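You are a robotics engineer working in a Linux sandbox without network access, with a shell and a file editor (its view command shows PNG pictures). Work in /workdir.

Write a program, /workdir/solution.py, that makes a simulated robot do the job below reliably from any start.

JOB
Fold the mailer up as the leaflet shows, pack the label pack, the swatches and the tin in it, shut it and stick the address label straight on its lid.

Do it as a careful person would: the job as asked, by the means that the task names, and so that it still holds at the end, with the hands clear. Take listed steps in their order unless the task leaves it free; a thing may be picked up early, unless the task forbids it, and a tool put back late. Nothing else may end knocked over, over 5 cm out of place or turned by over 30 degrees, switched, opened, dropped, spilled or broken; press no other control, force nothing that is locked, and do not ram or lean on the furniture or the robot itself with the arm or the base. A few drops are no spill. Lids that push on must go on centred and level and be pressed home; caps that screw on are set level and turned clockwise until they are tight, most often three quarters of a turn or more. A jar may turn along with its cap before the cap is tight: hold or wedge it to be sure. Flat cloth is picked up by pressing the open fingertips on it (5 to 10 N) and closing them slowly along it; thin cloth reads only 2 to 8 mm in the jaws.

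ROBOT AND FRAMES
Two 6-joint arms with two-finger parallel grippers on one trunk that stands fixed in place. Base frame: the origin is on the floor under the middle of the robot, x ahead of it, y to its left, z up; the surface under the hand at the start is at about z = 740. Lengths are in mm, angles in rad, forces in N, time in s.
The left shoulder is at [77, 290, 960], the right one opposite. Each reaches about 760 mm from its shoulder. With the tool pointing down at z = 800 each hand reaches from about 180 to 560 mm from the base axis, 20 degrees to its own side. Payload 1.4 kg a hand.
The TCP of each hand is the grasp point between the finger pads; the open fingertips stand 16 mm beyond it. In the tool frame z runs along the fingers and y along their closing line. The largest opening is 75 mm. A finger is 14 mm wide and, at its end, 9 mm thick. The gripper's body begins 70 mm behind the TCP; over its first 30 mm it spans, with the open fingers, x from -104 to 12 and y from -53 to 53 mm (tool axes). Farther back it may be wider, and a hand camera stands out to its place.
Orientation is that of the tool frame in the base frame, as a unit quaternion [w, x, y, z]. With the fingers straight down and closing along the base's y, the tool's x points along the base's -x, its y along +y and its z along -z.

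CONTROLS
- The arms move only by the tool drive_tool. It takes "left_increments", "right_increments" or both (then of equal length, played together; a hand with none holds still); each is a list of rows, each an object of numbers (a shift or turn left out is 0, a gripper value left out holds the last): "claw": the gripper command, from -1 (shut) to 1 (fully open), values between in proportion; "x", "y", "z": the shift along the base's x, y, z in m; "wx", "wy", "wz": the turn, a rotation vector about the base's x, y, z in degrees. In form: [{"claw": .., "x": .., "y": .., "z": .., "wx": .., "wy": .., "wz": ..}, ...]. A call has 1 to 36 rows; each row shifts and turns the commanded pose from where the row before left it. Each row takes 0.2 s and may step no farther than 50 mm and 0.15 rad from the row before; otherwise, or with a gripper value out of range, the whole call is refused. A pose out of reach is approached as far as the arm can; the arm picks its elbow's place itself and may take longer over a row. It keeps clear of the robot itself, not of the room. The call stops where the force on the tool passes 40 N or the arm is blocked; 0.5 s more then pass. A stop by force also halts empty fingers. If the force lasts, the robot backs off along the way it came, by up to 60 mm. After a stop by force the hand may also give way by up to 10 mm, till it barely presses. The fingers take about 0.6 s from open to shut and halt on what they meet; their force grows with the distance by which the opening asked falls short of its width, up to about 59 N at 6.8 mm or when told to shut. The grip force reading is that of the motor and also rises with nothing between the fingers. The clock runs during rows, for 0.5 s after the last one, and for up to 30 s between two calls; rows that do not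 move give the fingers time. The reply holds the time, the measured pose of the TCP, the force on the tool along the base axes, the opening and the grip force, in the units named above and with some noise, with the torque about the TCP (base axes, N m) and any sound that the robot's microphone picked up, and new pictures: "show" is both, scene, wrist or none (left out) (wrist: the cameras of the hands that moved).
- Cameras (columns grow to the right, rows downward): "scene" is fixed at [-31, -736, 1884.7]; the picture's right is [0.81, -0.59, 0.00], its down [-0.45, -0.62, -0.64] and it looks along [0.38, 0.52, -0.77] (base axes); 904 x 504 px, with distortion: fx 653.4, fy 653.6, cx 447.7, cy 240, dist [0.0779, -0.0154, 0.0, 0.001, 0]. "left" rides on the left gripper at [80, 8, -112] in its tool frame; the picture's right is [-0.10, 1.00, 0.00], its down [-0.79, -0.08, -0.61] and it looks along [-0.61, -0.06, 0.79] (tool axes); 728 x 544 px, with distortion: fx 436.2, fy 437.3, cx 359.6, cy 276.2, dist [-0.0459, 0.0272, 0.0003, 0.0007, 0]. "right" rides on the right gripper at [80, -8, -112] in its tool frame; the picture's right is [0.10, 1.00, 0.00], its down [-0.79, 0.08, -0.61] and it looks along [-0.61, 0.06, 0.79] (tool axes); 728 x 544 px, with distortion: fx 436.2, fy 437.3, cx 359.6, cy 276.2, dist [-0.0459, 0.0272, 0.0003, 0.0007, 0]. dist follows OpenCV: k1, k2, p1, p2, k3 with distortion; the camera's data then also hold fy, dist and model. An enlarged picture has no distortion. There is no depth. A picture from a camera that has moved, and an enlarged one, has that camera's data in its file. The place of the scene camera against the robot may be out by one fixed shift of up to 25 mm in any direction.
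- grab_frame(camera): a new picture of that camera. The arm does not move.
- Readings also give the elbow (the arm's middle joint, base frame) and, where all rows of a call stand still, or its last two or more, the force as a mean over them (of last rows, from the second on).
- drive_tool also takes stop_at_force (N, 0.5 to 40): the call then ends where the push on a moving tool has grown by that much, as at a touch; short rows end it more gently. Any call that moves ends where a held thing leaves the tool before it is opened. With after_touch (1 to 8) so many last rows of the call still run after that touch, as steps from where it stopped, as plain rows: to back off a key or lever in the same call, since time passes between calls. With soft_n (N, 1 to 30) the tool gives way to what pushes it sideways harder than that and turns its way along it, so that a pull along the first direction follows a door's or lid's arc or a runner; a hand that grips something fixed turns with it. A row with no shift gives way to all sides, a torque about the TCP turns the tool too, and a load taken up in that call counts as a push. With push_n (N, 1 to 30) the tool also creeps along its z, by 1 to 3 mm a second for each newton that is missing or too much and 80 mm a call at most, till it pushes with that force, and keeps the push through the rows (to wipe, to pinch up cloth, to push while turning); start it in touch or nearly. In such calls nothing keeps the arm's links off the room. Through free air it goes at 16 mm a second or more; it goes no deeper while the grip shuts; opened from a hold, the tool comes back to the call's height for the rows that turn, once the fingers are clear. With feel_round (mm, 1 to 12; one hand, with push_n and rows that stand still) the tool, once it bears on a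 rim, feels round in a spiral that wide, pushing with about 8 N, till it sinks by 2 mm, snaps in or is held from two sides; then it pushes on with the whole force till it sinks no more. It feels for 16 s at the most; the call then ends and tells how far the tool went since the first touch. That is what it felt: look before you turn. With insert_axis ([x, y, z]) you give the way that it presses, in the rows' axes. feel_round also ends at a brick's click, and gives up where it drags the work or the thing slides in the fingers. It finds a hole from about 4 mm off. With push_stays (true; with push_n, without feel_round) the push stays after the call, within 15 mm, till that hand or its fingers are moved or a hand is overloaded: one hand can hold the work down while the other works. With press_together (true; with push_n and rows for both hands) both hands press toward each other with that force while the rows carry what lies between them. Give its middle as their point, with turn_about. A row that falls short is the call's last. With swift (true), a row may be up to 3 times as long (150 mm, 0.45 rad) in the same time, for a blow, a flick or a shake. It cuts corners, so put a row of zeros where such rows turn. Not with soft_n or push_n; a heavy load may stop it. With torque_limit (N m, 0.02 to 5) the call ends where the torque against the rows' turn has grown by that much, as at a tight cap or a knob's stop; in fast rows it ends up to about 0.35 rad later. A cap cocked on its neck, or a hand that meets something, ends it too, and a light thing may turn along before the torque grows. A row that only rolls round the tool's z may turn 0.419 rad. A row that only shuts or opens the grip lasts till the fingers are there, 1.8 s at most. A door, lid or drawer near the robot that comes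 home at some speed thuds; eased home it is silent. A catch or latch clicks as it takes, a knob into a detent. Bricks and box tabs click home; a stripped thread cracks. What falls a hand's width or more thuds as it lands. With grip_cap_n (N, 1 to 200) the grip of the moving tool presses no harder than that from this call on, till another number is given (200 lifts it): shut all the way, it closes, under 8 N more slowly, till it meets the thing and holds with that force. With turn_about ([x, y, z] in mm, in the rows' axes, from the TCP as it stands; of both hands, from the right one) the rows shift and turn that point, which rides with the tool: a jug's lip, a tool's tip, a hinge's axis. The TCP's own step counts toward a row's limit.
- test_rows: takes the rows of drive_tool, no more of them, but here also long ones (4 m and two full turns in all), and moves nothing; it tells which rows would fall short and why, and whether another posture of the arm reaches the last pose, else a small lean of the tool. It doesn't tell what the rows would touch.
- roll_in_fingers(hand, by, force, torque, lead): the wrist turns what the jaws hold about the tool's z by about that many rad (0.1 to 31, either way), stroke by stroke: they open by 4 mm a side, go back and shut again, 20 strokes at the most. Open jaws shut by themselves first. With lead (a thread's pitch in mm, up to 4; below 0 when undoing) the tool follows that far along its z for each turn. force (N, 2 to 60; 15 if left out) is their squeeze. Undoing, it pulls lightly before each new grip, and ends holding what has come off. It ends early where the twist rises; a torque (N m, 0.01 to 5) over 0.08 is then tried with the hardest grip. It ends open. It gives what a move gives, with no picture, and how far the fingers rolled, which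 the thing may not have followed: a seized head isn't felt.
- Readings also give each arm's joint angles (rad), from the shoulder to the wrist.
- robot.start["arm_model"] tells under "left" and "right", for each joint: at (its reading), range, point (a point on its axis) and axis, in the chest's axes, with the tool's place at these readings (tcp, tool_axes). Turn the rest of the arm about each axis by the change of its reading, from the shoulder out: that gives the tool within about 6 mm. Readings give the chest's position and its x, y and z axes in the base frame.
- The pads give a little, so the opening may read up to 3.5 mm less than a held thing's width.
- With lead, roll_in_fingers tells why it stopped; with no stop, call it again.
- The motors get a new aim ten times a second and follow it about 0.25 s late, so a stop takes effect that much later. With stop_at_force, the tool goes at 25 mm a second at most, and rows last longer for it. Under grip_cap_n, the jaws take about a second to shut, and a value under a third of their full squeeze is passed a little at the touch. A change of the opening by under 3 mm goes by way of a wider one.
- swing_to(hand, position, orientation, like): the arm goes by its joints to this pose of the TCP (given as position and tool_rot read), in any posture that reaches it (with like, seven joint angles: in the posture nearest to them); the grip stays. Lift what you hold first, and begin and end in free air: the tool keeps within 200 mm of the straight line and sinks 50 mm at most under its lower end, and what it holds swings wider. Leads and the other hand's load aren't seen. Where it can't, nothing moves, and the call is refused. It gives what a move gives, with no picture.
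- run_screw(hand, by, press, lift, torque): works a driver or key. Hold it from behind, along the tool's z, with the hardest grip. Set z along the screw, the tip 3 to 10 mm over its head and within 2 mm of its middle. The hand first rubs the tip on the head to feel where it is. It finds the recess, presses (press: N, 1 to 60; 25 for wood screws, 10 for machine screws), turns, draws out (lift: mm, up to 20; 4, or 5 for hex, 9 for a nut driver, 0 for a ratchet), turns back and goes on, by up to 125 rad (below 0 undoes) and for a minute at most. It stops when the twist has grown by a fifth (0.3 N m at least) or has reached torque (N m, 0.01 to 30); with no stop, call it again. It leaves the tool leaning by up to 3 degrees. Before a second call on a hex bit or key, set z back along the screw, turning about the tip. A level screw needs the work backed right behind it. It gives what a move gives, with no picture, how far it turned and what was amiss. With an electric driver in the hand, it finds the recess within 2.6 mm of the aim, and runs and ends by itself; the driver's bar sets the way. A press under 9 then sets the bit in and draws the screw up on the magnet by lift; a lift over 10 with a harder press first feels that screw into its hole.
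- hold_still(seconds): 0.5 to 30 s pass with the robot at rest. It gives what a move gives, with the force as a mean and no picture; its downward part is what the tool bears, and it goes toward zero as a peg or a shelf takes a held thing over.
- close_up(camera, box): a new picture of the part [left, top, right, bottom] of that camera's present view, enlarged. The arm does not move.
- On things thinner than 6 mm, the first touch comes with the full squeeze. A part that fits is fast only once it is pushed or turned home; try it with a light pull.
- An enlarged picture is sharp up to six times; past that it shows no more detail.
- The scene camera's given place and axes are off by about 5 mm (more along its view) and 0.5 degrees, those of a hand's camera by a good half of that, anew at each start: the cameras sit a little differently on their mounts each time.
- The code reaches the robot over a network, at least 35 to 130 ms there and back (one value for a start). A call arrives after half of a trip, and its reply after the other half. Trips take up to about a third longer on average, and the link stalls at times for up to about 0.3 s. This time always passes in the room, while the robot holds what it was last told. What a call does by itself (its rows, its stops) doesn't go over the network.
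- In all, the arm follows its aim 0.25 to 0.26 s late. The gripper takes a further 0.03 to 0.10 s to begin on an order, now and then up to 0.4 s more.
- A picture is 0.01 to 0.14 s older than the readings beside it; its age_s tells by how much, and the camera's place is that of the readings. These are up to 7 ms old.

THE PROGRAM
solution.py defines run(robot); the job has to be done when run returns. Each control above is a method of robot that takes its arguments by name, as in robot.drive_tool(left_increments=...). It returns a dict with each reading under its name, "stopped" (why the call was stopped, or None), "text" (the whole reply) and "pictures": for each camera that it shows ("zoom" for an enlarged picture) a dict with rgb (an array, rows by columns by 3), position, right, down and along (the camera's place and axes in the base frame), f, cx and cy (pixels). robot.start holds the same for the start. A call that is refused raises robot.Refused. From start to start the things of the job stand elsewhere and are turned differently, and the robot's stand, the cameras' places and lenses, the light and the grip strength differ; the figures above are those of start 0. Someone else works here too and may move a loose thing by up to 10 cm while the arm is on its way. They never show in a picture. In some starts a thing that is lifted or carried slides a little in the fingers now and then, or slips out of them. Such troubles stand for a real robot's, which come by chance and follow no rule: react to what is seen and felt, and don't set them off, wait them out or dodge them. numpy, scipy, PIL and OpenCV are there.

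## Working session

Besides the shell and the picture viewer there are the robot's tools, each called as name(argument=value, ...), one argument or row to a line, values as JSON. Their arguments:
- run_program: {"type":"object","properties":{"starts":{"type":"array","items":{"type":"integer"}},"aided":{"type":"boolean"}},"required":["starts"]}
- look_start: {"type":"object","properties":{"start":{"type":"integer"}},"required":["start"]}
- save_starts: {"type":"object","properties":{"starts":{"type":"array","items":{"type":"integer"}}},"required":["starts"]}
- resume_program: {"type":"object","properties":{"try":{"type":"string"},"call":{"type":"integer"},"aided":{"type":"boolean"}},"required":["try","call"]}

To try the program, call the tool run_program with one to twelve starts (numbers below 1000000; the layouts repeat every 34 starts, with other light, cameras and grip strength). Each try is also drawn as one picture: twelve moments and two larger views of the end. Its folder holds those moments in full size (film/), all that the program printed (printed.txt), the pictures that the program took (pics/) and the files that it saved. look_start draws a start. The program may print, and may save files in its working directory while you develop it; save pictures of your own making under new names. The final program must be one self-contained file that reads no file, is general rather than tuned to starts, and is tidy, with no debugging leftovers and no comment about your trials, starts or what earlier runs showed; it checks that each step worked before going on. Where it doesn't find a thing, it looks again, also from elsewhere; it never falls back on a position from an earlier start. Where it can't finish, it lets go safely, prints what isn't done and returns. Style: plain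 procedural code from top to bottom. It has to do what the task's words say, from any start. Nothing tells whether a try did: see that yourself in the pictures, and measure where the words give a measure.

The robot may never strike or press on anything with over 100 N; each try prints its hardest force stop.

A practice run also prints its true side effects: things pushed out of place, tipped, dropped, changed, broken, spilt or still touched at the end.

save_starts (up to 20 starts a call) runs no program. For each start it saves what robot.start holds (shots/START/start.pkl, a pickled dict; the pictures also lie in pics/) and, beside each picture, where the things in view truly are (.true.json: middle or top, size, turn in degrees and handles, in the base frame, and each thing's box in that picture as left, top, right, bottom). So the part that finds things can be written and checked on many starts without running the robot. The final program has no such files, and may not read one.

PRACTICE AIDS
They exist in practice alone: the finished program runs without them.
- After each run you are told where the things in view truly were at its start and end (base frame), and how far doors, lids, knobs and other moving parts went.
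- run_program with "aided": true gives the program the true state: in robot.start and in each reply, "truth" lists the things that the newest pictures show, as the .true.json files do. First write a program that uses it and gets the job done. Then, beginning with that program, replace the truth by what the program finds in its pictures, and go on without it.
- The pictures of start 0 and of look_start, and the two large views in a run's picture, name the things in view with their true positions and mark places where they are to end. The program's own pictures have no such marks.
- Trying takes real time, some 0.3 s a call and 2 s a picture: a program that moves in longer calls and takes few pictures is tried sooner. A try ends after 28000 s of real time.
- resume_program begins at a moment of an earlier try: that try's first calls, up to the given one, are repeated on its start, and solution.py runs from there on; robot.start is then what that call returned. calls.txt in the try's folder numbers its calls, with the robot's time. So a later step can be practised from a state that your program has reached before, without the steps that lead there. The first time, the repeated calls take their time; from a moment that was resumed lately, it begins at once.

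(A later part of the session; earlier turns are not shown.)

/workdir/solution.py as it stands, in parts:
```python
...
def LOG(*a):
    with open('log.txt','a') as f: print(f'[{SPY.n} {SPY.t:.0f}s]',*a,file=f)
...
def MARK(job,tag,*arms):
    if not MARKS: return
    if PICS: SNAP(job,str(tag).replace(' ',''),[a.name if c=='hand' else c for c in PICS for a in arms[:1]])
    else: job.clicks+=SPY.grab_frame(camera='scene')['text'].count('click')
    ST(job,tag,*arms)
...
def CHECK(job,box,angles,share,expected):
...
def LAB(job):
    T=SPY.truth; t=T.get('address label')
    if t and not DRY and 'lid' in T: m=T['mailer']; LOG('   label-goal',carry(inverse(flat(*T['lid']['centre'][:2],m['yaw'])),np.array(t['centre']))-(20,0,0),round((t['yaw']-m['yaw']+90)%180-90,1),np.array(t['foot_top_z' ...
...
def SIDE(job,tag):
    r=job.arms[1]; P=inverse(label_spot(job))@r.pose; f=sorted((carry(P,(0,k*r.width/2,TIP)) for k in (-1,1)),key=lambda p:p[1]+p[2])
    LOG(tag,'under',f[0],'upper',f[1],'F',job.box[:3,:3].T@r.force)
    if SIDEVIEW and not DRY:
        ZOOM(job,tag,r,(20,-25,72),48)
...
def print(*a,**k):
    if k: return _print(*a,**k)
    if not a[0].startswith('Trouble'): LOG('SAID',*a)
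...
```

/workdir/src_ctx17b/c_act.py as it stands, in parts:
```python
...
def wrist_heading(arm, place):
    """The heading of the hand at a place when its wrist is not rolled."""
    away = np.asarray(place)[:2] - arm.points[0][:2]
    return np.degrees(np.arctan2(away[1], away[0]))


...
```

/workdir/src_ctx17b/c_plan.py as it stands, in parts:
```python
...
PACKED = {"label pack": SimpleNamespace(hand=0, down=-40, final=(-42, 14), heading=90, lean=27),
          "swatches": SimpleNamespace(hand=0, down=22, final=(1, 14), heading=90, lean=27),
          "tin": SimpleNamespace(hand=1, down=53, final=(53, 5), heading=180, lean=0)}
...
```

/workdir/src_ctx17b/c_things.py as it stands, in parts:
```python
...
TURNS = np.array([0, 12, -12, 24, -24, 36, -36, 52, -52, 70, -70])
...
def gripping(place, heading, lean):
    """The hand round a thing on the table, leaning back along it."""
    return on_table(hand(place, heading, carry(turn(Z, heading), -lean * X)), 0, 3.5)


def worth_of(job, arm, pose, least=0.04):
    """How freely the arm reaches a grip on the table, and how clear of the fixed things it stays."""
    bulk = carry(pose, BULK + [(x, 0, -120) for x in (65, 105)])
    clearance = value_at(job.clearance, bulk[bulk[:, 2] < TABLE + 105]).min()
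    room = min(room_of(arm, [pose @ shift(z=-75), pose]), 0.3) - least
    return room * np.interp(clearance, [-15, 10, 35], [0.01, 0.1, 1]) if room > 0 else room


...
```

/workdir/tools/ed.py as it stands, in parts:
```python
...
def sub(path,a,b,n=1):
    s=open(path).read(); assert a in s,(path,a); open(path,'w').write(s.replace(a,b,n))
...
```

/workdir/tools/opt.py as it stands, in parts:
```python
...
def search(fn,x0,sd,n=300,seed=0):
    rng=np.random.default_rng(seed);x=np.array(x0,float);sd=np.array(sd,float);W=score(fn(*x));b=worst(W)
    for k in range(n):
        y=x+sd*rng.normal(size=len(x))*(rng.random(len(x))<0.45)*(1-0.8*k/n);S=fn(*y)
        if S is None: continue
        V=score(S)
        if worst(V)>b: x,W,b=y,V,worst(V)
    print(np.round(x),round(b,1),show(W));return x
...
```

```bash
cd /workdir; ls; wc -l src/*.py
```

```text
__pycache__
dr
l2
l3
last
lg
mk
ov
pics
runs
shots
sl
solution.py
src
src_ctx10a
src_ctx11a
src_ctx12a
src_ctx13a
src_ctx14a
src_ctx15a
src_ctx16a
src_ctx17a
src_ctx17b
src_ctx7a
src_ctx8a
src_ctx9a
start0
tools
v
   348 src/a_core.py
    59 src/b_card.py
   286 src/b_vis.py
   111 src/b_wthings.py
   170 src/b_x_state.py
   187 src/c_act.py
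    93 src/c_plan.py
   177 src/c_things.py
   382 src/d_fold.py
   184 src/dev.py
   172 src/e_lid.py
   191 src/f_label.py
   152 src/g_main.py
  2512 total
```

```bash
cd /workdir; cat src/c_things.py
```

```text
# ---------------------------------------------------------------- the things to pack

TURNS = np.array([0, 12, -12, 24, -24, 36, -36, 52, -52, 70, -70])


def note_thing(job, name, pose):
    """Keep a thing's new pose, turned no farther from the last one than its shape asks."""
    before = yaw_of(job.things[name])
    turned = 0 if name == "tin" else (yaw_of(pose) - before + 90) % 180 - 90
    job.things[name] = flat(*pose[:2, 3], before + turned, pose[2, 3])


def seek(job, arm, name):
    """Look for a loose thing from where the hand is, else from elsewhere. Tells if it was found."""
    near = job.things[name][:3, 3]
    for place in [None, REST] + SURVEY:
        views = look_from(job, place, arm) if place else look(job, arm)
        for on_mailer in [False] if job.locked else [False, True]:
            pose = find_thing(job, views, name, near, 450 if place else 130, on_mailer)
            if pose is not None:
                note_thing(job, name, pose)
                return True
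    return False


def gripping(place, heading, lean):
    """The hand round a thing on the table, leaning back along it."""
    return on_table(hand(place, heading, carry(turn(Z, heading), -lean * X)), 0, 3.5)


def worth_of(job, arm, pose, least=0.04):
    """How freely the arm reaches a grip on the table, and how clear of the fixed things it stays."""
    bulk = carry(pose, BULK + [(x, 0, -120) for x in (65, 105)])
    clearance = value_at(job.clearance, bulk[bulk[:, 2] < TABLE + 105]).min()
    camera_room = max(bulk[0, 0] - 192, bulk[0, 2] - 866) / 150
    room = min(room_of(arm, [pose @ shift(z=-75), pose]), camera_room, 0.3) - least
    return room * np.interp(clearance, [-15, 10, 35], [0.01, 0.1, 1]) if room > 0 else room


def grasp_for(job, arm, name, leans, least=0.04):
    """The best of the grips across a thing's short side, and its lean; None where none is in reach."""
    place = job.things[name][:3, 3]
    place = place + X * np.interp(place[0], [240, 265], [10, 0])
    headings = wrist_heading(arm, place) + TURNS if name == "tin" else yaw_of(job.things[name]) + np.array([0, 180])
    grips = [(gripping(place, heading, lean), lean) for heading in headings for lean in leans]
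    pose, lean = max(grips, key=lambda grip: worth_of(job, arm, grip[0], least))
    return (pose, lean) if worth_of(job, arm, pose, least) > 0 else (None, None)


def draw_near(job, arm, name):
    """Rake a thing toward the shoulder with the open fingers. Too far off for that, it is dragged by its top."""
    place = job.things[name][:3, 3]
    heading, distance = wrist_heading(arm, place), np.linalg.norm((place - arm.points[0])[:2])
    outward = carry(turn(Z, heading), X)
    if distance < 615:
        poses = [on_table(reaching(arm, place + outward * length), 30, 5) for length in (48, 10, -30, -70)]
        go_above(job, arm, poses[0], 30, 50)
        move(job, arm, [shift(z=20) @ poses[0], point(poses[0], speed=30)], within=2.5)
        move(job, arm, poses[1:] + [shift(*outward * 10 + Z * 70) @ poses[-1]], speed=70)
    else:
        poses = [on_table(hand(place + outward * length, heading - arm.side * 90, -60 * outward), 0, 17)
                 for length in np.linspace(min(0, 740 - distance), -100, 4)]
        go_above(job, arm, poses[0], 0, 50)
        press_down(job, 4, arm, poses[0], within=3)
        MARK(job,'on top',arm)
        move(job, arm, [point(pose, push=-4 * Z - 2 * outward) for pose in poses], speed=60)
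        MARK(job,'dragged',arm)
        let_up(job, arm)


def holds(arm, name):
    return abs(arm.width - THINGS[name].width + 1) < 6


def pick(job, arm, name, leans):
    """Take a thing from the table. Gives the hand's lean, or None if the thing is out of reach."""
    for _ in range(4):
        before = job.things[name]
        pose, lean = grasp_for(job, arm, name, leans)
        if pose is None:
            return None
        go_above(job, arm, pose @ shift(z=-75), 75, 0)
        if not seek(job, arm, name):
            raise Trouble(f"the {name} is nowhere to be seen")
        if (not np.allclose(arm.goal, pose @ shift(z=-75))
                or np.abs(difference(job.things[name], before) * [1, 1, 1, 0, 0, 120]).max() > 20):
            continue
        pose = shift(z=before[2, 3] - job.things[name][2, 3]) @ job.things[name] @ inverse(before) @ pose
        move(job, arm, [shift(z=60) @ pose, shift(z=26) @ pose], within=2, grip_cap_n=30)
        move(job, arm, [point(pose, speed=40), point(pose, 0), point(pose)])
        move(job, arm, shift(z=25) @ pose)
        if holds(arm, name):
            arm.taken_from = pose
            return lean
        move(job, arm, [point(pose, speed=60), point(pose, 75), point(pose), shift(z=40) @ pose])
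    raise Trouble(f"the {name} could not be gripped")


def is_parked(job, name):
    """Whether a thing lies out of the mailer's way, where the hand can take it for packing."""
    arm = job.arms[PACKED[name].hand]
    here, best = (value_at(job.swept, place) for place in (job.things[name][:3, 3], parking_spot(job, arm, name)))
    return here > min(62, best - 12) and grasp_for(job, arm, name, [PACKED[name].lean], 0.14)[0] is not None


def park(job, name):
    arm = job.arms[PACKED[name].hand]
    lean = pick(job, arm, name, (0, 15, 28, 38, 45))
    spot = parking_spot(job, arm, name)
    LOG('park',name,job.things[name][:2,3],spot[:2],lean)
    if lean is None:
        draw_near(job, arm, name)
    else:
        low = lean < 20 and value_at(job.clearance, np.linspace(job.things[name][:3, 3], spot, 12)).min() > 70
        heading = max(wrist_heading(arm, spot) + TURNS, key=lambda way: min(
            worth_of(job, arm, gripping(spot, way, either)) for either in (lean, PACKED[name].lean)))
        goal, lift = gripping(spot, heading, lean), shift(z=40 if low else 100)
        move(job, arm, [lift @ arm.taken_from, lift @ goal], speed=160)
        set_down(job, arm, goal)
        job.things[name] = flat(*spot[:2], heading)
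    seek(job, arm, name)


def lay_in(job, arm, name):
    """Lower what the hand holds into the mailer, let it settle flat, grip it anew and move it to its
    place, clear of the tuck flap's way. Tells if it was still in the hand there."""
    way = PACKED[name]

    def pose(across, back, height):
        return on_table(job.box @ hand((across, back, 0), way.heading, -way.lean * Y), 0, CARD + height)

    across = carry(inverse(job.box), arm.goal[:3, 3])[0]
    ahead = shift(*job.box[:3, 1] * -45)
    swing(job, arm, shift(z=75) @ arm.goal)
    swing(job, arm, shift(*job.box[:3, 0] * (np.sign(across) * max(280, abs(across)) - across)) @ arm.goal)
    swing(job, arm, ahead @ pose(-arm.side * 280, -3, 105))
    move(job, arm, [point(ahead @ pose(way.down - arm.side * 90, -3, 100), speed=170), pose(way.down, -3, 90),
                    pose(way.down, -3, 72)], within=2.5)
    floor, final, loose = pose(way.down, -1, 3.5), pose(*way.final, 3.5), arm.width + 8
    if holds(arm, name):
        move(job, arm, [pose(way.down, -3, 25), point(floor, speed=50)])
        MARK(job,'floor',arm)
    if holds(arm, name):
        move(job, arm, [point(floor, loose), point(floor), point(floor)])
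        move(job, arm, [point(floor, 0), point(floor)])
    if holds(arm, name):
        move(job, arm, [pose(way.down, 0, 7), pose(way.down, way.final[1], 7), pose(*way.final, 6.5)], speed=40)
        MARK(job,'in',arm)
    laid = holds(arm, name)
    if laid:
        move(job, arm, [final, point(final, loose), final, point(pose(*way.final, 30), speed=60)])
    arm.taken_from = None
    move(job, arm, pose(way.final[0], -3, 110))
    return laid


def is_inside(job, arm, name):
    """Look for a thing in the open mailer."""
    arm.opening, views = 0, []
    for across in (46, -14):
        swing(job, arm, job.box @ hand((-arm.side * across, -14, 135), 90 - arm.side * 90, -10 * Y))
        views += look(job, arm)
    pose = find_thing(job, views, name, job.box[:3, 3], 100, True, 7)
    LOG('inside',name,None if pose is None else (carry(inverse(job.box),pose[:3,3])[:2],round(yaw_of(inverse(job.box)@pose))))
    swing(job, arm, rest_pose(arm))
    return pose is not None and np.all(np.abs(carry(inverse(job.box), pose[:3, 3])[:2]) < (88, 50))


def pack(job, name):
    """Lay a thing in the mailer. If it slips from the hand, see where it has landed."""
    arm = job.arms[PACKED[name].hand]
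    if not is_parked(job, name) or pick(job, arm, name, [PACKED[name].lean]) is None:
        park(job, name)
    elif lay_in(job, arm, name) or is_inside(job, arm, name):
        job.packed.append(name)
    else:
        seek(job, arm, name)
```

```bash
cd /workdir/src; python3 - <<'E'
exec(open('/workdir/tools/ed.py').read())
sub('c_things.py','''        heading = max(wrist_heading(arm, spot) + TURNS, key=lambda way: min(
            worth_of(job, arm, gripping(spot, way, either)) for either in (lean, PACKED[name].lean)))
''','''        heading = max(wrist_heading(arm, spot) + TURNS, key=lambda way: min(
            0.18, *(worth_of(job, arm, gripping(spot, way, either)) for either in (lean, PACKED[name].lean))))
''')
E
cd ..; cat tools/park_check.py; ./mk; time python3 -W ignore tools/park_check.py 2>&1 | tail -70
```

```text
exec(open('/workdir/tools/views.py').read())
import multiprocessing as mp
def one(run):
    j=pickle.load(open(f'/workdir/runs/{run}/job.pkl','rb')); job=SimpleNamespace(**j); o=run[1:].replace('start','')
    for name in PACKED:
        arm=job.arms[PACKED[name].hand]
        if is_parked(job,name): continue
        pose,lean=grasp_for(job,arm,name,(0,15,28,38,45))
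        if pose is None: o+=f' | {name[:3]} draw {job.things[name][:2,3].round()}'; lean=45
        spot=parking_spot(job,arm,name)
        heading = max(wrist_heading(arm, spot) + TURNS, key=lambda way: min(worth_of(job, arm, gripping(spot, way, either)) for either in (lean, PACKED[name].lean)))
        w=worth_of(job, arm, gripping(spot, heading, lean))
        ok=[]
        for dx,dh in ((-10,-6),(-10,6),(10,0),(0,0)):
            job.things[name]=flat(spot[0]+dx,spot[1],heading+dh); ok.append(int(is_parked(job,name)))
        o+=f' | {name[:3]} l{lean} {spot[:2].astype(int)} h{heading:.0f} w{w:.2f} {"" if all(ok) else ok}'
    return o
if __name__=='__main__':
    cv2.setNumThreads(1)
    runs={}
    for p in sys.argv[1:]:
        for d in sorted(glob.glob('/workdir/runs/'+p)):
            if os.path.exists(d+'/job.pkl'): runs[int(d.split('start')[-1])%34]=d.split('/')[-1]
    with mp.Pool(2) as p: print('\n'.join(p.map(one,[runs[k] for k in sorted(runs)],1)))

real	0m1.496s
user	0m1.504s
sys	0m0.212s
```

```bash
cd /workdir; sed -i 's/key=lambda way: min(worth_of(job, arm, gripping(spot, way, either)) for either in (lean, PACKED\[name\].lean)))/key=lambda way: min(0.18,*(worth_of(job, arm, gripping(spot, way, either)) for either in (lean, PACKED[name].lean))))/' tools/park_check.py; (time python3 -W ignore tools/park_check.py '09[5-9]*' '10*' 2>&1 | tail -40); ./dr 22 29
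```

```text
01_136 | lab l0 [512 300] h0 w0.21 
98_69 | lab l28 [512 284] h-2 w0.26  | swa l0 [336 296] h-37 w0.26 [1, 0, 1, 1]
00_36 | swa l0 [440 360] h-43 w0.20 
01_139 | lab l0 [512 264] h65 w0.12  | tin l0 [ 332 -428] h-77 w0.26 
99_38 | swa l0 [332 424] h49 w0.26 
01_141 | lab l0 [336 340] h44 w0.26  | swa l0 [512 340] h5 w0.19 
99_108 | swa draw [641. 207.] | swa l45 [512 300] h0 w0.26  | tin l0 [ 336 -364] h-13 w0.26 
96_41 | lab l0 [412 284] h-55 w0.19  | tin l0 [ 332 -428] h-25 w0.26 
00_42
98_77 | lab l0 [508 364] h8 w0.20  | tin l0 [ 512 -272] h16 w0.19 
00_78 | lab l15 [512 308] h1 w0.26  | swa l0 [340 292] h34 w0.26 [0, 1, 1, 1] | tin l15 [ 352 -372] h-14 w0.26 
00_45 | lab l0 [400 332] h5 w0.26 
99_46 | lab l0 [512 332] h4 w0.20  | swa l0 [368 332] h6 w0.26 
01_149 | lab l0 [344 364] h37 w0.26  | tin l15 [ 336 -332] h63 w0.26 
01_150 | swa l0 [344 324] h41 w0.26 
99_49 | lab l0 [496 300] h0 w0.26  | swa l0 [356 304] h25 w0.26  | tin l45 [ 496 -356] h-77 w0.26 
01_152 | swa l0 [512 332] h4 w0.20  | tin l38 [ 348 -312] h68 w0.22 
01_153 | swa l0 [512 328] h4 w0.20  | tin l0 [ 376 -368] h-12 w0.26 
96_52 | swa l0 [332 348] h46 w0.26 
96_53 | swa l0 [448 332] h5 w0.26  | tin l0 [ 512 -352] h5 w0.19 
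01_156 | tin l45 [ 352 -276] h75 w0.19 
98_55 | swa l0 [512 316] h14 w0.20 
99_56 | lab l0 [512 332] h4 w0.20  | swa l0 [384 332] h6 w0.26  | tin l15 [ 396 -400] h53 w0.26 
96_57 | swa l0 [344 312] h38 w0.26 
96_58 | swa l0 [476 308] h1 w0.26 
00_59 | lab l15 [512 332] h4 w0.26  | swa l38 [396 332] h17 w0.21  | tin l0 [ 464 -368] h-10 w0.26 
00_60 | tin l0 [ 336 -336] h-7 w0.26 
96_61 | lab l0 [352 356] h23 w0.26 [0, 1, 1, 1] | tin l28 [ 396 -364] h41 w0.26 
96_62 | swa l0 [336 324] h41 w0.26 
96_63
99_132 | lab l0 [332 512] h50 w0.26  | swa l0 [432 436] h20 w0.26 
97_65 | tin l0 [ 512 -332] h-4 w0.19 
96_66 | lab l45 [348 324] h57 w0.26  | tin l0 [ 396 -372] h-12 w0.26 
98_67 | lab l0 [512 332] h74 w0.26  | swa l0 [376 328] h5 w0.26  | tin l0 [ 332 -404] h-21 w0.26 
# 22
# 29
real	0m45.619s
user	1m20.505s
sys	0m1.325s
```

```bash
cd /workdir; cp -r src src_ctx18a; cat mk dr; cat tools/dry.py | head -70; ./mk final; awk 'length>120' solution.py | wc -l; python3 tools/unused.py; wc solution.py; python3 -m pyflakes solution.py 2>&1 | head
```

```text
#!/bin/bash
# ./mk = dev build, ./mk final = the program alone
cd /workdir; python3 - "$1" <<'P'
import sys,glob,re
s=''.join(open(f).read().strip('\n')+'\n\n\n' for f in sorted(glob.glob('src/[a-w]_*.py'))).rstrip()+'\n'
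if sys.argv[1]=='final': s=''.join(l for l in s.splitlines(True) if not re.match(r'\s*(LOG|MARK|CHECK|LAB|SIDE)\(',l))
else: s+=open('src/dev.py').read()
open('solution.py','w').write(s)
P
#!/bin/bash
cd /workdir; export OMP_NUM_THREADS=1
for n in "$@"; do (JOB=/workdir/v/job$n.pkl python3 -W ignore tools/dry.py $n 2>&1 | grep -E '!!|EXC|time|rror|Trouble' | sed 's/STAGES.//' | tail -12 > /tmp/dr$n.txt) & done; wait
for n in "$@"; do echo "# $n"; cat /tmp/dr$n.txt; done
"""Kinematic dry run of solution.py: reach, joint limits, table and hand-hand clearance."""
import sys,pickle,json,os,copy,numpy as np
from scipy.spatial import cKDTree
s=int(sys.argv[1]) if len(sys.argv)>1 else 7
G={'__name__':'sol'};exec(compile(open('/workdir/solution.py').read(),'solution.py','exec'),G);globals().update({k:v for k,v in G.items() if not k.startswith('__')})
st=pickle.load(open(f'/workdir/shots/{s}/start.pkl','rb'))
st['truth']=json.load(open(f'/workdir/shots/{s}/pics/000_scene.true.json'))['things']
def cloud(a,q,w):
    T,ax,pt=chain(a,q);P=[]
    for b in gripper_blocks(w):
        for i in range(len(b)):
            for j in range(i): P.append(np.linspace(b[i],b[j],7))
    P=[np.c_[carry(T,np.vstack(P)),np.zeros(sum(map(len,P)))]]
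    def cap(p,q,r): P.append(np.c_[np.linspace(p,q,10),np.full(10,r)])
    cap(carry(T,[-44,0,-110]),carry(T,[-44,0,-175]),30);cap(carry(T,[0,0,-120]),carry(T,[80,0,-120]),8);cap(carry(T,[82,0,-120]),carry(T,[83,0,-120]),20)
    wc=carry(T,[-44,0,-167]);o=unit(np.cross(ax[3],unit(pt[3]-wc)));o*=np.sign(o@(pt[4]-wc))
    cap(wc,wc+o*62,35);cap(wc,pt[3],38);cap(pt[3],pt[2]+Z*40,40);cap(pt[2],pt[1],42)
    return np.vstack(P)
FEED=None; FOOT=[]
if 'JOB' in os.environ: FEED=inverse(pickle.load(open(os.environ['JOB'],'rb'))['things']['address label']@shift(0,30,-75))
class Mock:
    class Refused(Exception): pass
    def __init__(m):
        m.start=st;m.a={h:make_arm(st,h) for h in HANDS};m.q={h:m.a[h].zero.copy() for h in HANDS};m.c={h:m.a[h].zero.copy() for h in HANDS};m.T={h:m.a[h].tool.copy() for h in HANDS};m.w={h:75. for h in HANDS};m.t=0;m.n=0;m.hist=[]
    def rep(m,**k):
        r={'stopped':None,'text':'','time':m.t,'pictures':{}}
        for h in HANDS:
            T=chain(m.a[h],m.q[h])[0];x,y,z,w=Rotation.from_matrix(T[:3,:3]).as_quat()
            r.update({h+'_position':list(T[:3,3]),h+'_tool_rot':[w,x,y,z],h+'_joint angles':list(np.insert(m.q[h],2,0)),h+'_width':max(m.w[h],2),h+'_wrist_force':[0,0,0],h+'_grasp_force':0,h+'_moment':[0,0,0]})
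        r.update(k);return r
    def sync(m):
        job=G.get('DRYJOB')
        if job:
            for a in job.arms: m.q[a.name]=a.joints.copy();m.c[a.name]=a.command.copy();m.T[a.name]=chain(a,a.command)[0];m.w[a.name]=a.opening
            G['DRYJOB']=None
    def swing_to(m,hand,position,orientation): m.sync();m.T[hand]=chain(m.a[hand],m.q[hand])[0];return m.rep()
    def drive_tool(m,**k):
        import traceback;fn='/'.join(f.name for f in traceback.extract_stack() if f.name not in('<module>','run','move','send','g','drive_tool','swing','work','attempt','fold'));m.sync();n=len(k.get('left_increments') or k.get('right_increments'));dm=999;zm=999;lim=''
        for i in range(n):
            for h in HANDS:
                if h+'_increments' in k:
                    r=k[h+'_increments'][i];T=m.T[h];m.T[h]=T=frame(rotation(np.radians([r['wx'],r['wy'],r['wz']]))@T[:3,:3],T[:3,3]+1000*np.array([r['x'],r['y'],r['z']]));m.w[h]=(r['claw']+1)*37.5
                    m.c[h],e=solve(m.a[h],T,m.c[h]);m.q[h]=np.clip(m.q[h],m.c[h]-FRICTION[1],m.c[h]+FRICTION[0])
                    mg=np.minimum(m.c[h]-m.a[h].limits[:,0],m.a[h].limits[:,1]-m.c[h]);mg[2]=min(m.c[h][2]-0.35,3.05-m.c[h][2])
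                    if mg.min()<0.08: lim=f' LIMIT {h} j{mg.argmin()+1} {mg.min():.2f}'
            m.t+=.2
            if i%2==0 or i==n-1:
                A,B=[cloud(m.a[h],m.q[h],m.w[h]) for h in HANDS]
                A2,B2=A[::3],B[::3];D=(np.linalg.norm(A2[:,None,:3]-B2[None,:,:3],axis=2)-A2[:,None,3]-B2[None,:,3]);d=D.min()
                if d<dm: dm=d;ij=np.unravel_index(D.argmin(),D.shape);wh=' '.join(str(np.round(carry(inverse(chain(m.a[h],m.q[h])[0]),C[k,:3])).astype(int)) for h,C,k in zip(HANDS,(A2,B2),ij))
                for h,C in zip(HANDS,(A,B)):
                    body=np.linalg.norm(C[:,:3]-chain(m.a[h],m.q[h])[0][:3,3],axis=1)>50
                    zm=min(zm,(C[body,2]-C[body,3]).min()-740)
                    pl=((C[:,0]-C[:,3]<140)&(C[:,2]-C[:,3]<905)&(C[:,2]+C[:,3]>850))[:-10]
                    if pl.any(): lim+=' PLATE'
                    tr=(np.abs(carry(chain(m.a[h],m.c[h])[0],BULK))-TRUNK).max(1).min()
                    if tr<16: lim=f' TRUNK {h} {tr:.0f}'
                    if 'FOOT' in os.environ and G.get('JOBREF'): jb=G['JOBREF']; low=C[C[:,2]-C[:,3]<830]; FOOT.append((fn,h,jb.box.copy(),low))
                    if FEED is not None and 'peel' not in fn:
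                        Q=np.abs(carry(FEED,C[:,:3]))-(60,59,75); g=(np.linalg.norm(np.maximum(Q,0),axis=1)-C[:,3]).min()
                        if g<12: lim=f' FEEDER {h} {g:.0f}'
        m.t+=.6
        if dm<24 or (zm<8 and 'pinch_up' not in fn) or lim: G['LOG'](f'!! {fn} hands {dm:.0f} {wh if dm<24 else str()} table {zm:.0f}{lim[:30]}')
        return m.rep()
    def hold_still(m,**k): return m.rep()
    def grab_frame(m,camera): return {'text':'','pictures':{camera:dict(st['pictures'][camera],rgb=st['pictures'][camera]['rgb']*0)}}
    def close_up(m,camera,box): return {'text':'','pictures':{'zoom':dict(st['pictures'][camera],rgb=st['pictures'][camera]['rgb']*0)}}
os.makedirs(f'/tmp/dry{s}',exist_ok=True);os.chdir(f'/tmp/dry{s}');os.system(f'rm -f /tmp/dry{s}/*')
G['DRY']=True;G['STIFFNESS']=STIFFNESS*float(os.environ.get('HARD',1e6))
m=Mock()
0
unused local rows_for own
attrs never read set()
  2299  14305 110783 solution.py
python3.13: No module named pyflakes
```

```bash
cd /workdir; cat src/g_main.py
```

```text
# ---------------------------------------------------------------- the job

ANYWHERE = dict(far=np.inf, askew=np.inf)


def is_shut(job, least=172):
    return job.angles["back"] + job.angles["lid"] > least and job.angles["tuck"] > 65


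def settle(job, far, askew):
    """Bring the mailer to its working place, if it is farther off than this."""
    for _ in range(3):
        if (np.linalg.norm(job.box[:2, 3] - job.place[:2, 3]) < far
                and abs(wrap(yaw_of(job.box) - yaw_of(job.place))) < askew):
            return
        if is_shut(job, 150):
            shift_shut_box(job, job.place)
            observe(job, tucked_in(job.angles["lid"]))
        elif job.angles["front"] > 70 and job.angles["lid"] < 25:
            carry_box(job, job.place)
            observe(job)
        elif job.angles["front"] < 30:
            bring_blank(job, job.place)


def attempt(job, step, *details, far=20, askew=5):
    """Try a step, then look at the mailer. A step gives the angles that it should have left creases at."""
    try:
        if not any(arm.push.any() for arm in job.arms):
            settle(job, far, askew)
        observe(job, step(job, *details))
    except (Trouble, job.robot.Refused) as trouble:
        print(f"Trouble: {trouble}.")
        LOG('TROUBLE',step.__name__,details,str(trouble)[:110])
        withdraw(job)
        observe(job, loose_creases(job))


def work(job, task, is_done, step, *details, tries=3, prepare=lambda: None, **limits):
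    """Repeat a step till it is done."""
    for _ in range(tries):
        if not is_done():
            prepare()
            attempt(job, step, *details, **limits)
    if not is_done():
        raise Trouble(f"could not {task}")


def fold(job, crease, least, step, *details, **options):
    """Repeat a step till a crease stands at this angle or beyond."""
    name = crease if isinstance(crease, str) else f"{HANDS[crease[1] > 0]} {crease[0]}"
    work(job, f"fold the {name} flap", lambda: job.angles[crease] > least, step, *details, **options)


def lift_side(job, side, least):
    work(job, f"raise the {HANDS[side > 0]} side flap",
         lambda: job.angles["top", side] + job.angles["inner", side] > least, pinch_side, side, tries=8)


def survey(job):
    """Find the blank, the things and the free room, and learn the arms' errors on the way."""
    for arm in job.arms:
        take_over(job, arm)
    missing = "the blank"
    for change in ELSEWHERE:
        views = [view for place in SURVEY + CLOSE + [REST] for view in look_from(job, np.add(place, change), *job.arms)]
        if learn_arms(job, views):
            found = {name: find_thing(job, views, name) for name in PACKED}
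            found["address label"] = find_label(job, views)
            job.things.update({name: pose for name, pose in found.items() if pose is not None})
            missing = " and ".join(f"the {name}" for name in THINGS if name not in job.things)
            if not missing:
                break
    else:
        raise Trouble(f"{missing} could not be found")
    plan_places(job, views)


def fold_mailer(job):
    """Raise the front wall, turn it toward the robot, fold the ears in and lock the side walls over them."""
    job.place = job.first
    observe(job)
    for name in PACKED:
        work(job, f"move the {name} out of the way", lambda: is_parked(job, name), park, name, tries=7, **ANYWHERE)
    fold(job, "front", 70, lay_front, tries=4, far=40, askew=9,
         prepare=lambda: fold(job, "front", 17.5, pinch_front, tries=8))
    if job.angles["front"] < 84:
        attempt(job, lay_front)
    job.place = job.second
    for side in (1, -1):
        lift_side(job, side, 17)
    for side in (1, -1):
        fold(job, ("back ear", side), 78, lay_back_ear, side, tries=4,
             prepare=lambda: fold(job, ("back ear", side), 19, pinch_back_ear, side, tries=8))
    for side in (1, -1):
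        fold(job, ("front ear", side), 75, fold_front_ear, side, far=14)
    for side in (1, -1):
        work(job, "lock a side wall", lambda: side in job.locked, fold_side, side, far=12, askew=4,
             prepare=lambda: lift_side(job, side, 13))


def pack_things(job):
    job.place = job.third
    for name in PACKED:
        work(job, f"pack the {name}", lambda: name in job.packed, pack, name, tries=6, far=15, askew=4)


def shut_lid(job):
    exact = dict(far=12, askew=3)
    fold(job, "tuck", 74, fold_tuck, tries=5, **exact)
    work(job, "crease the wings", lambda: min(job.angles["wing", -1], job.angles["wing", 1]) > 20,
         crease_wings, **exact)
    work(job, "shut the lid", lambda: is_shut(job), push_lid, tries=4,
         prepare=lambda: fold(job, "lid", 33, lower_wings, **exact))
    if not job.went_home:
        attempt(job, push_lid)


def label_lid(job):
    job.place = flat(430, -10, -74)
    work(job, "lay the address label on the lid", lambda: job.labelled, stick_label, tries=4)
    for _ in range(3):
        work(job, "shut the lid again", lambda: is_shut(job, 165), push_lid, **ANYWHERE)
        attempt(job, rub_label, **ANYWHERE)
        if job.went_home and is_shut(job, 177):
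            break
    off, askew = label_error(job) or (np.inf, np.inf)
    observe(job, tucked_in(job.angles["lid"]))
    if off > 15 or askew > 6:
        raise Trouble("the address label does not lie straight in its place")
    if not (job.went_home and is_shut(job, 175)):
        raise Trouble("the lid is not all the way down")


def run(robot):
    job = SimpleNamespace(robot=robot, arms=[make_arm(robot.start, name) for name in HANDS],
                          angles=dict.fromkeys(FOLDS, 0.0), things={}, clicks=0, locked=[], packed=[], roll=None,
                          went_home=False, labelled=False, clearance=np.zeros((1, 1)))
    take_readings(job, robot.start)
    steps = {"find the things": survey, "fold the mailer": fold_mailer, "pack it": pack_things,
             "shut it": shut_lid, "stick the address label on": label_lid}
    for task, step in list(steps.items()):
        try:
            step(job)
        except (Trouble, ValueError, robot.Refused) as trouble:
            print(f"Giving up: {trouble}. Not done: {', '.join(steps)}.")
            withdraw(job)
            return
        del steps[task]
    print("The mailer is folded, packed, shut and labelled.")
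```

```bash
cd /workdir; python3 -c "
import ast,re
s=open('solution.py').read(); ast.parse(s)
print([l for l in s.splitlines() if re.search(r'\b(LOG|MARK|CHECK|LAB|SIDE|truth|open\(|pickle|DRY)\b',l)])
import importlib.util
sp=importlib.util.spec_from_file_location('s','solution.py'); m=importlib.util.module_from_spec(sp); sp.loader.exec_module(m)
import builtins,dis
def names(c):
    for i in dis.get_instructions(c):
        if i.opname=='LOAD_GLOBAL': yield i.argval
    for k in c.co_consts:
        if hasattr(k,'co_code'): yield from names(k)
print({n for n in names(compile(s,'s','exec')) if not hasattr(m,n) and not hasattr(builtins,n)})
"; head -20 solution.py
```

```text
[]
set()
import re
from contextlib import suppress
from types import SimpleNamespace

import cv2
import numpy as np
from scipy.optimize import least_squares
from scipy.spatial.transform import Rotation

# Lengths are in mm and forces in N. Angles given by hand are in degrees.
TABLE = 740.0
CARD = 3.0
HANDS = ("left", "right")
X, Y, Z = np.eye(3)


class Trouble(Exception):
    """A step that cannot be finished."""
```

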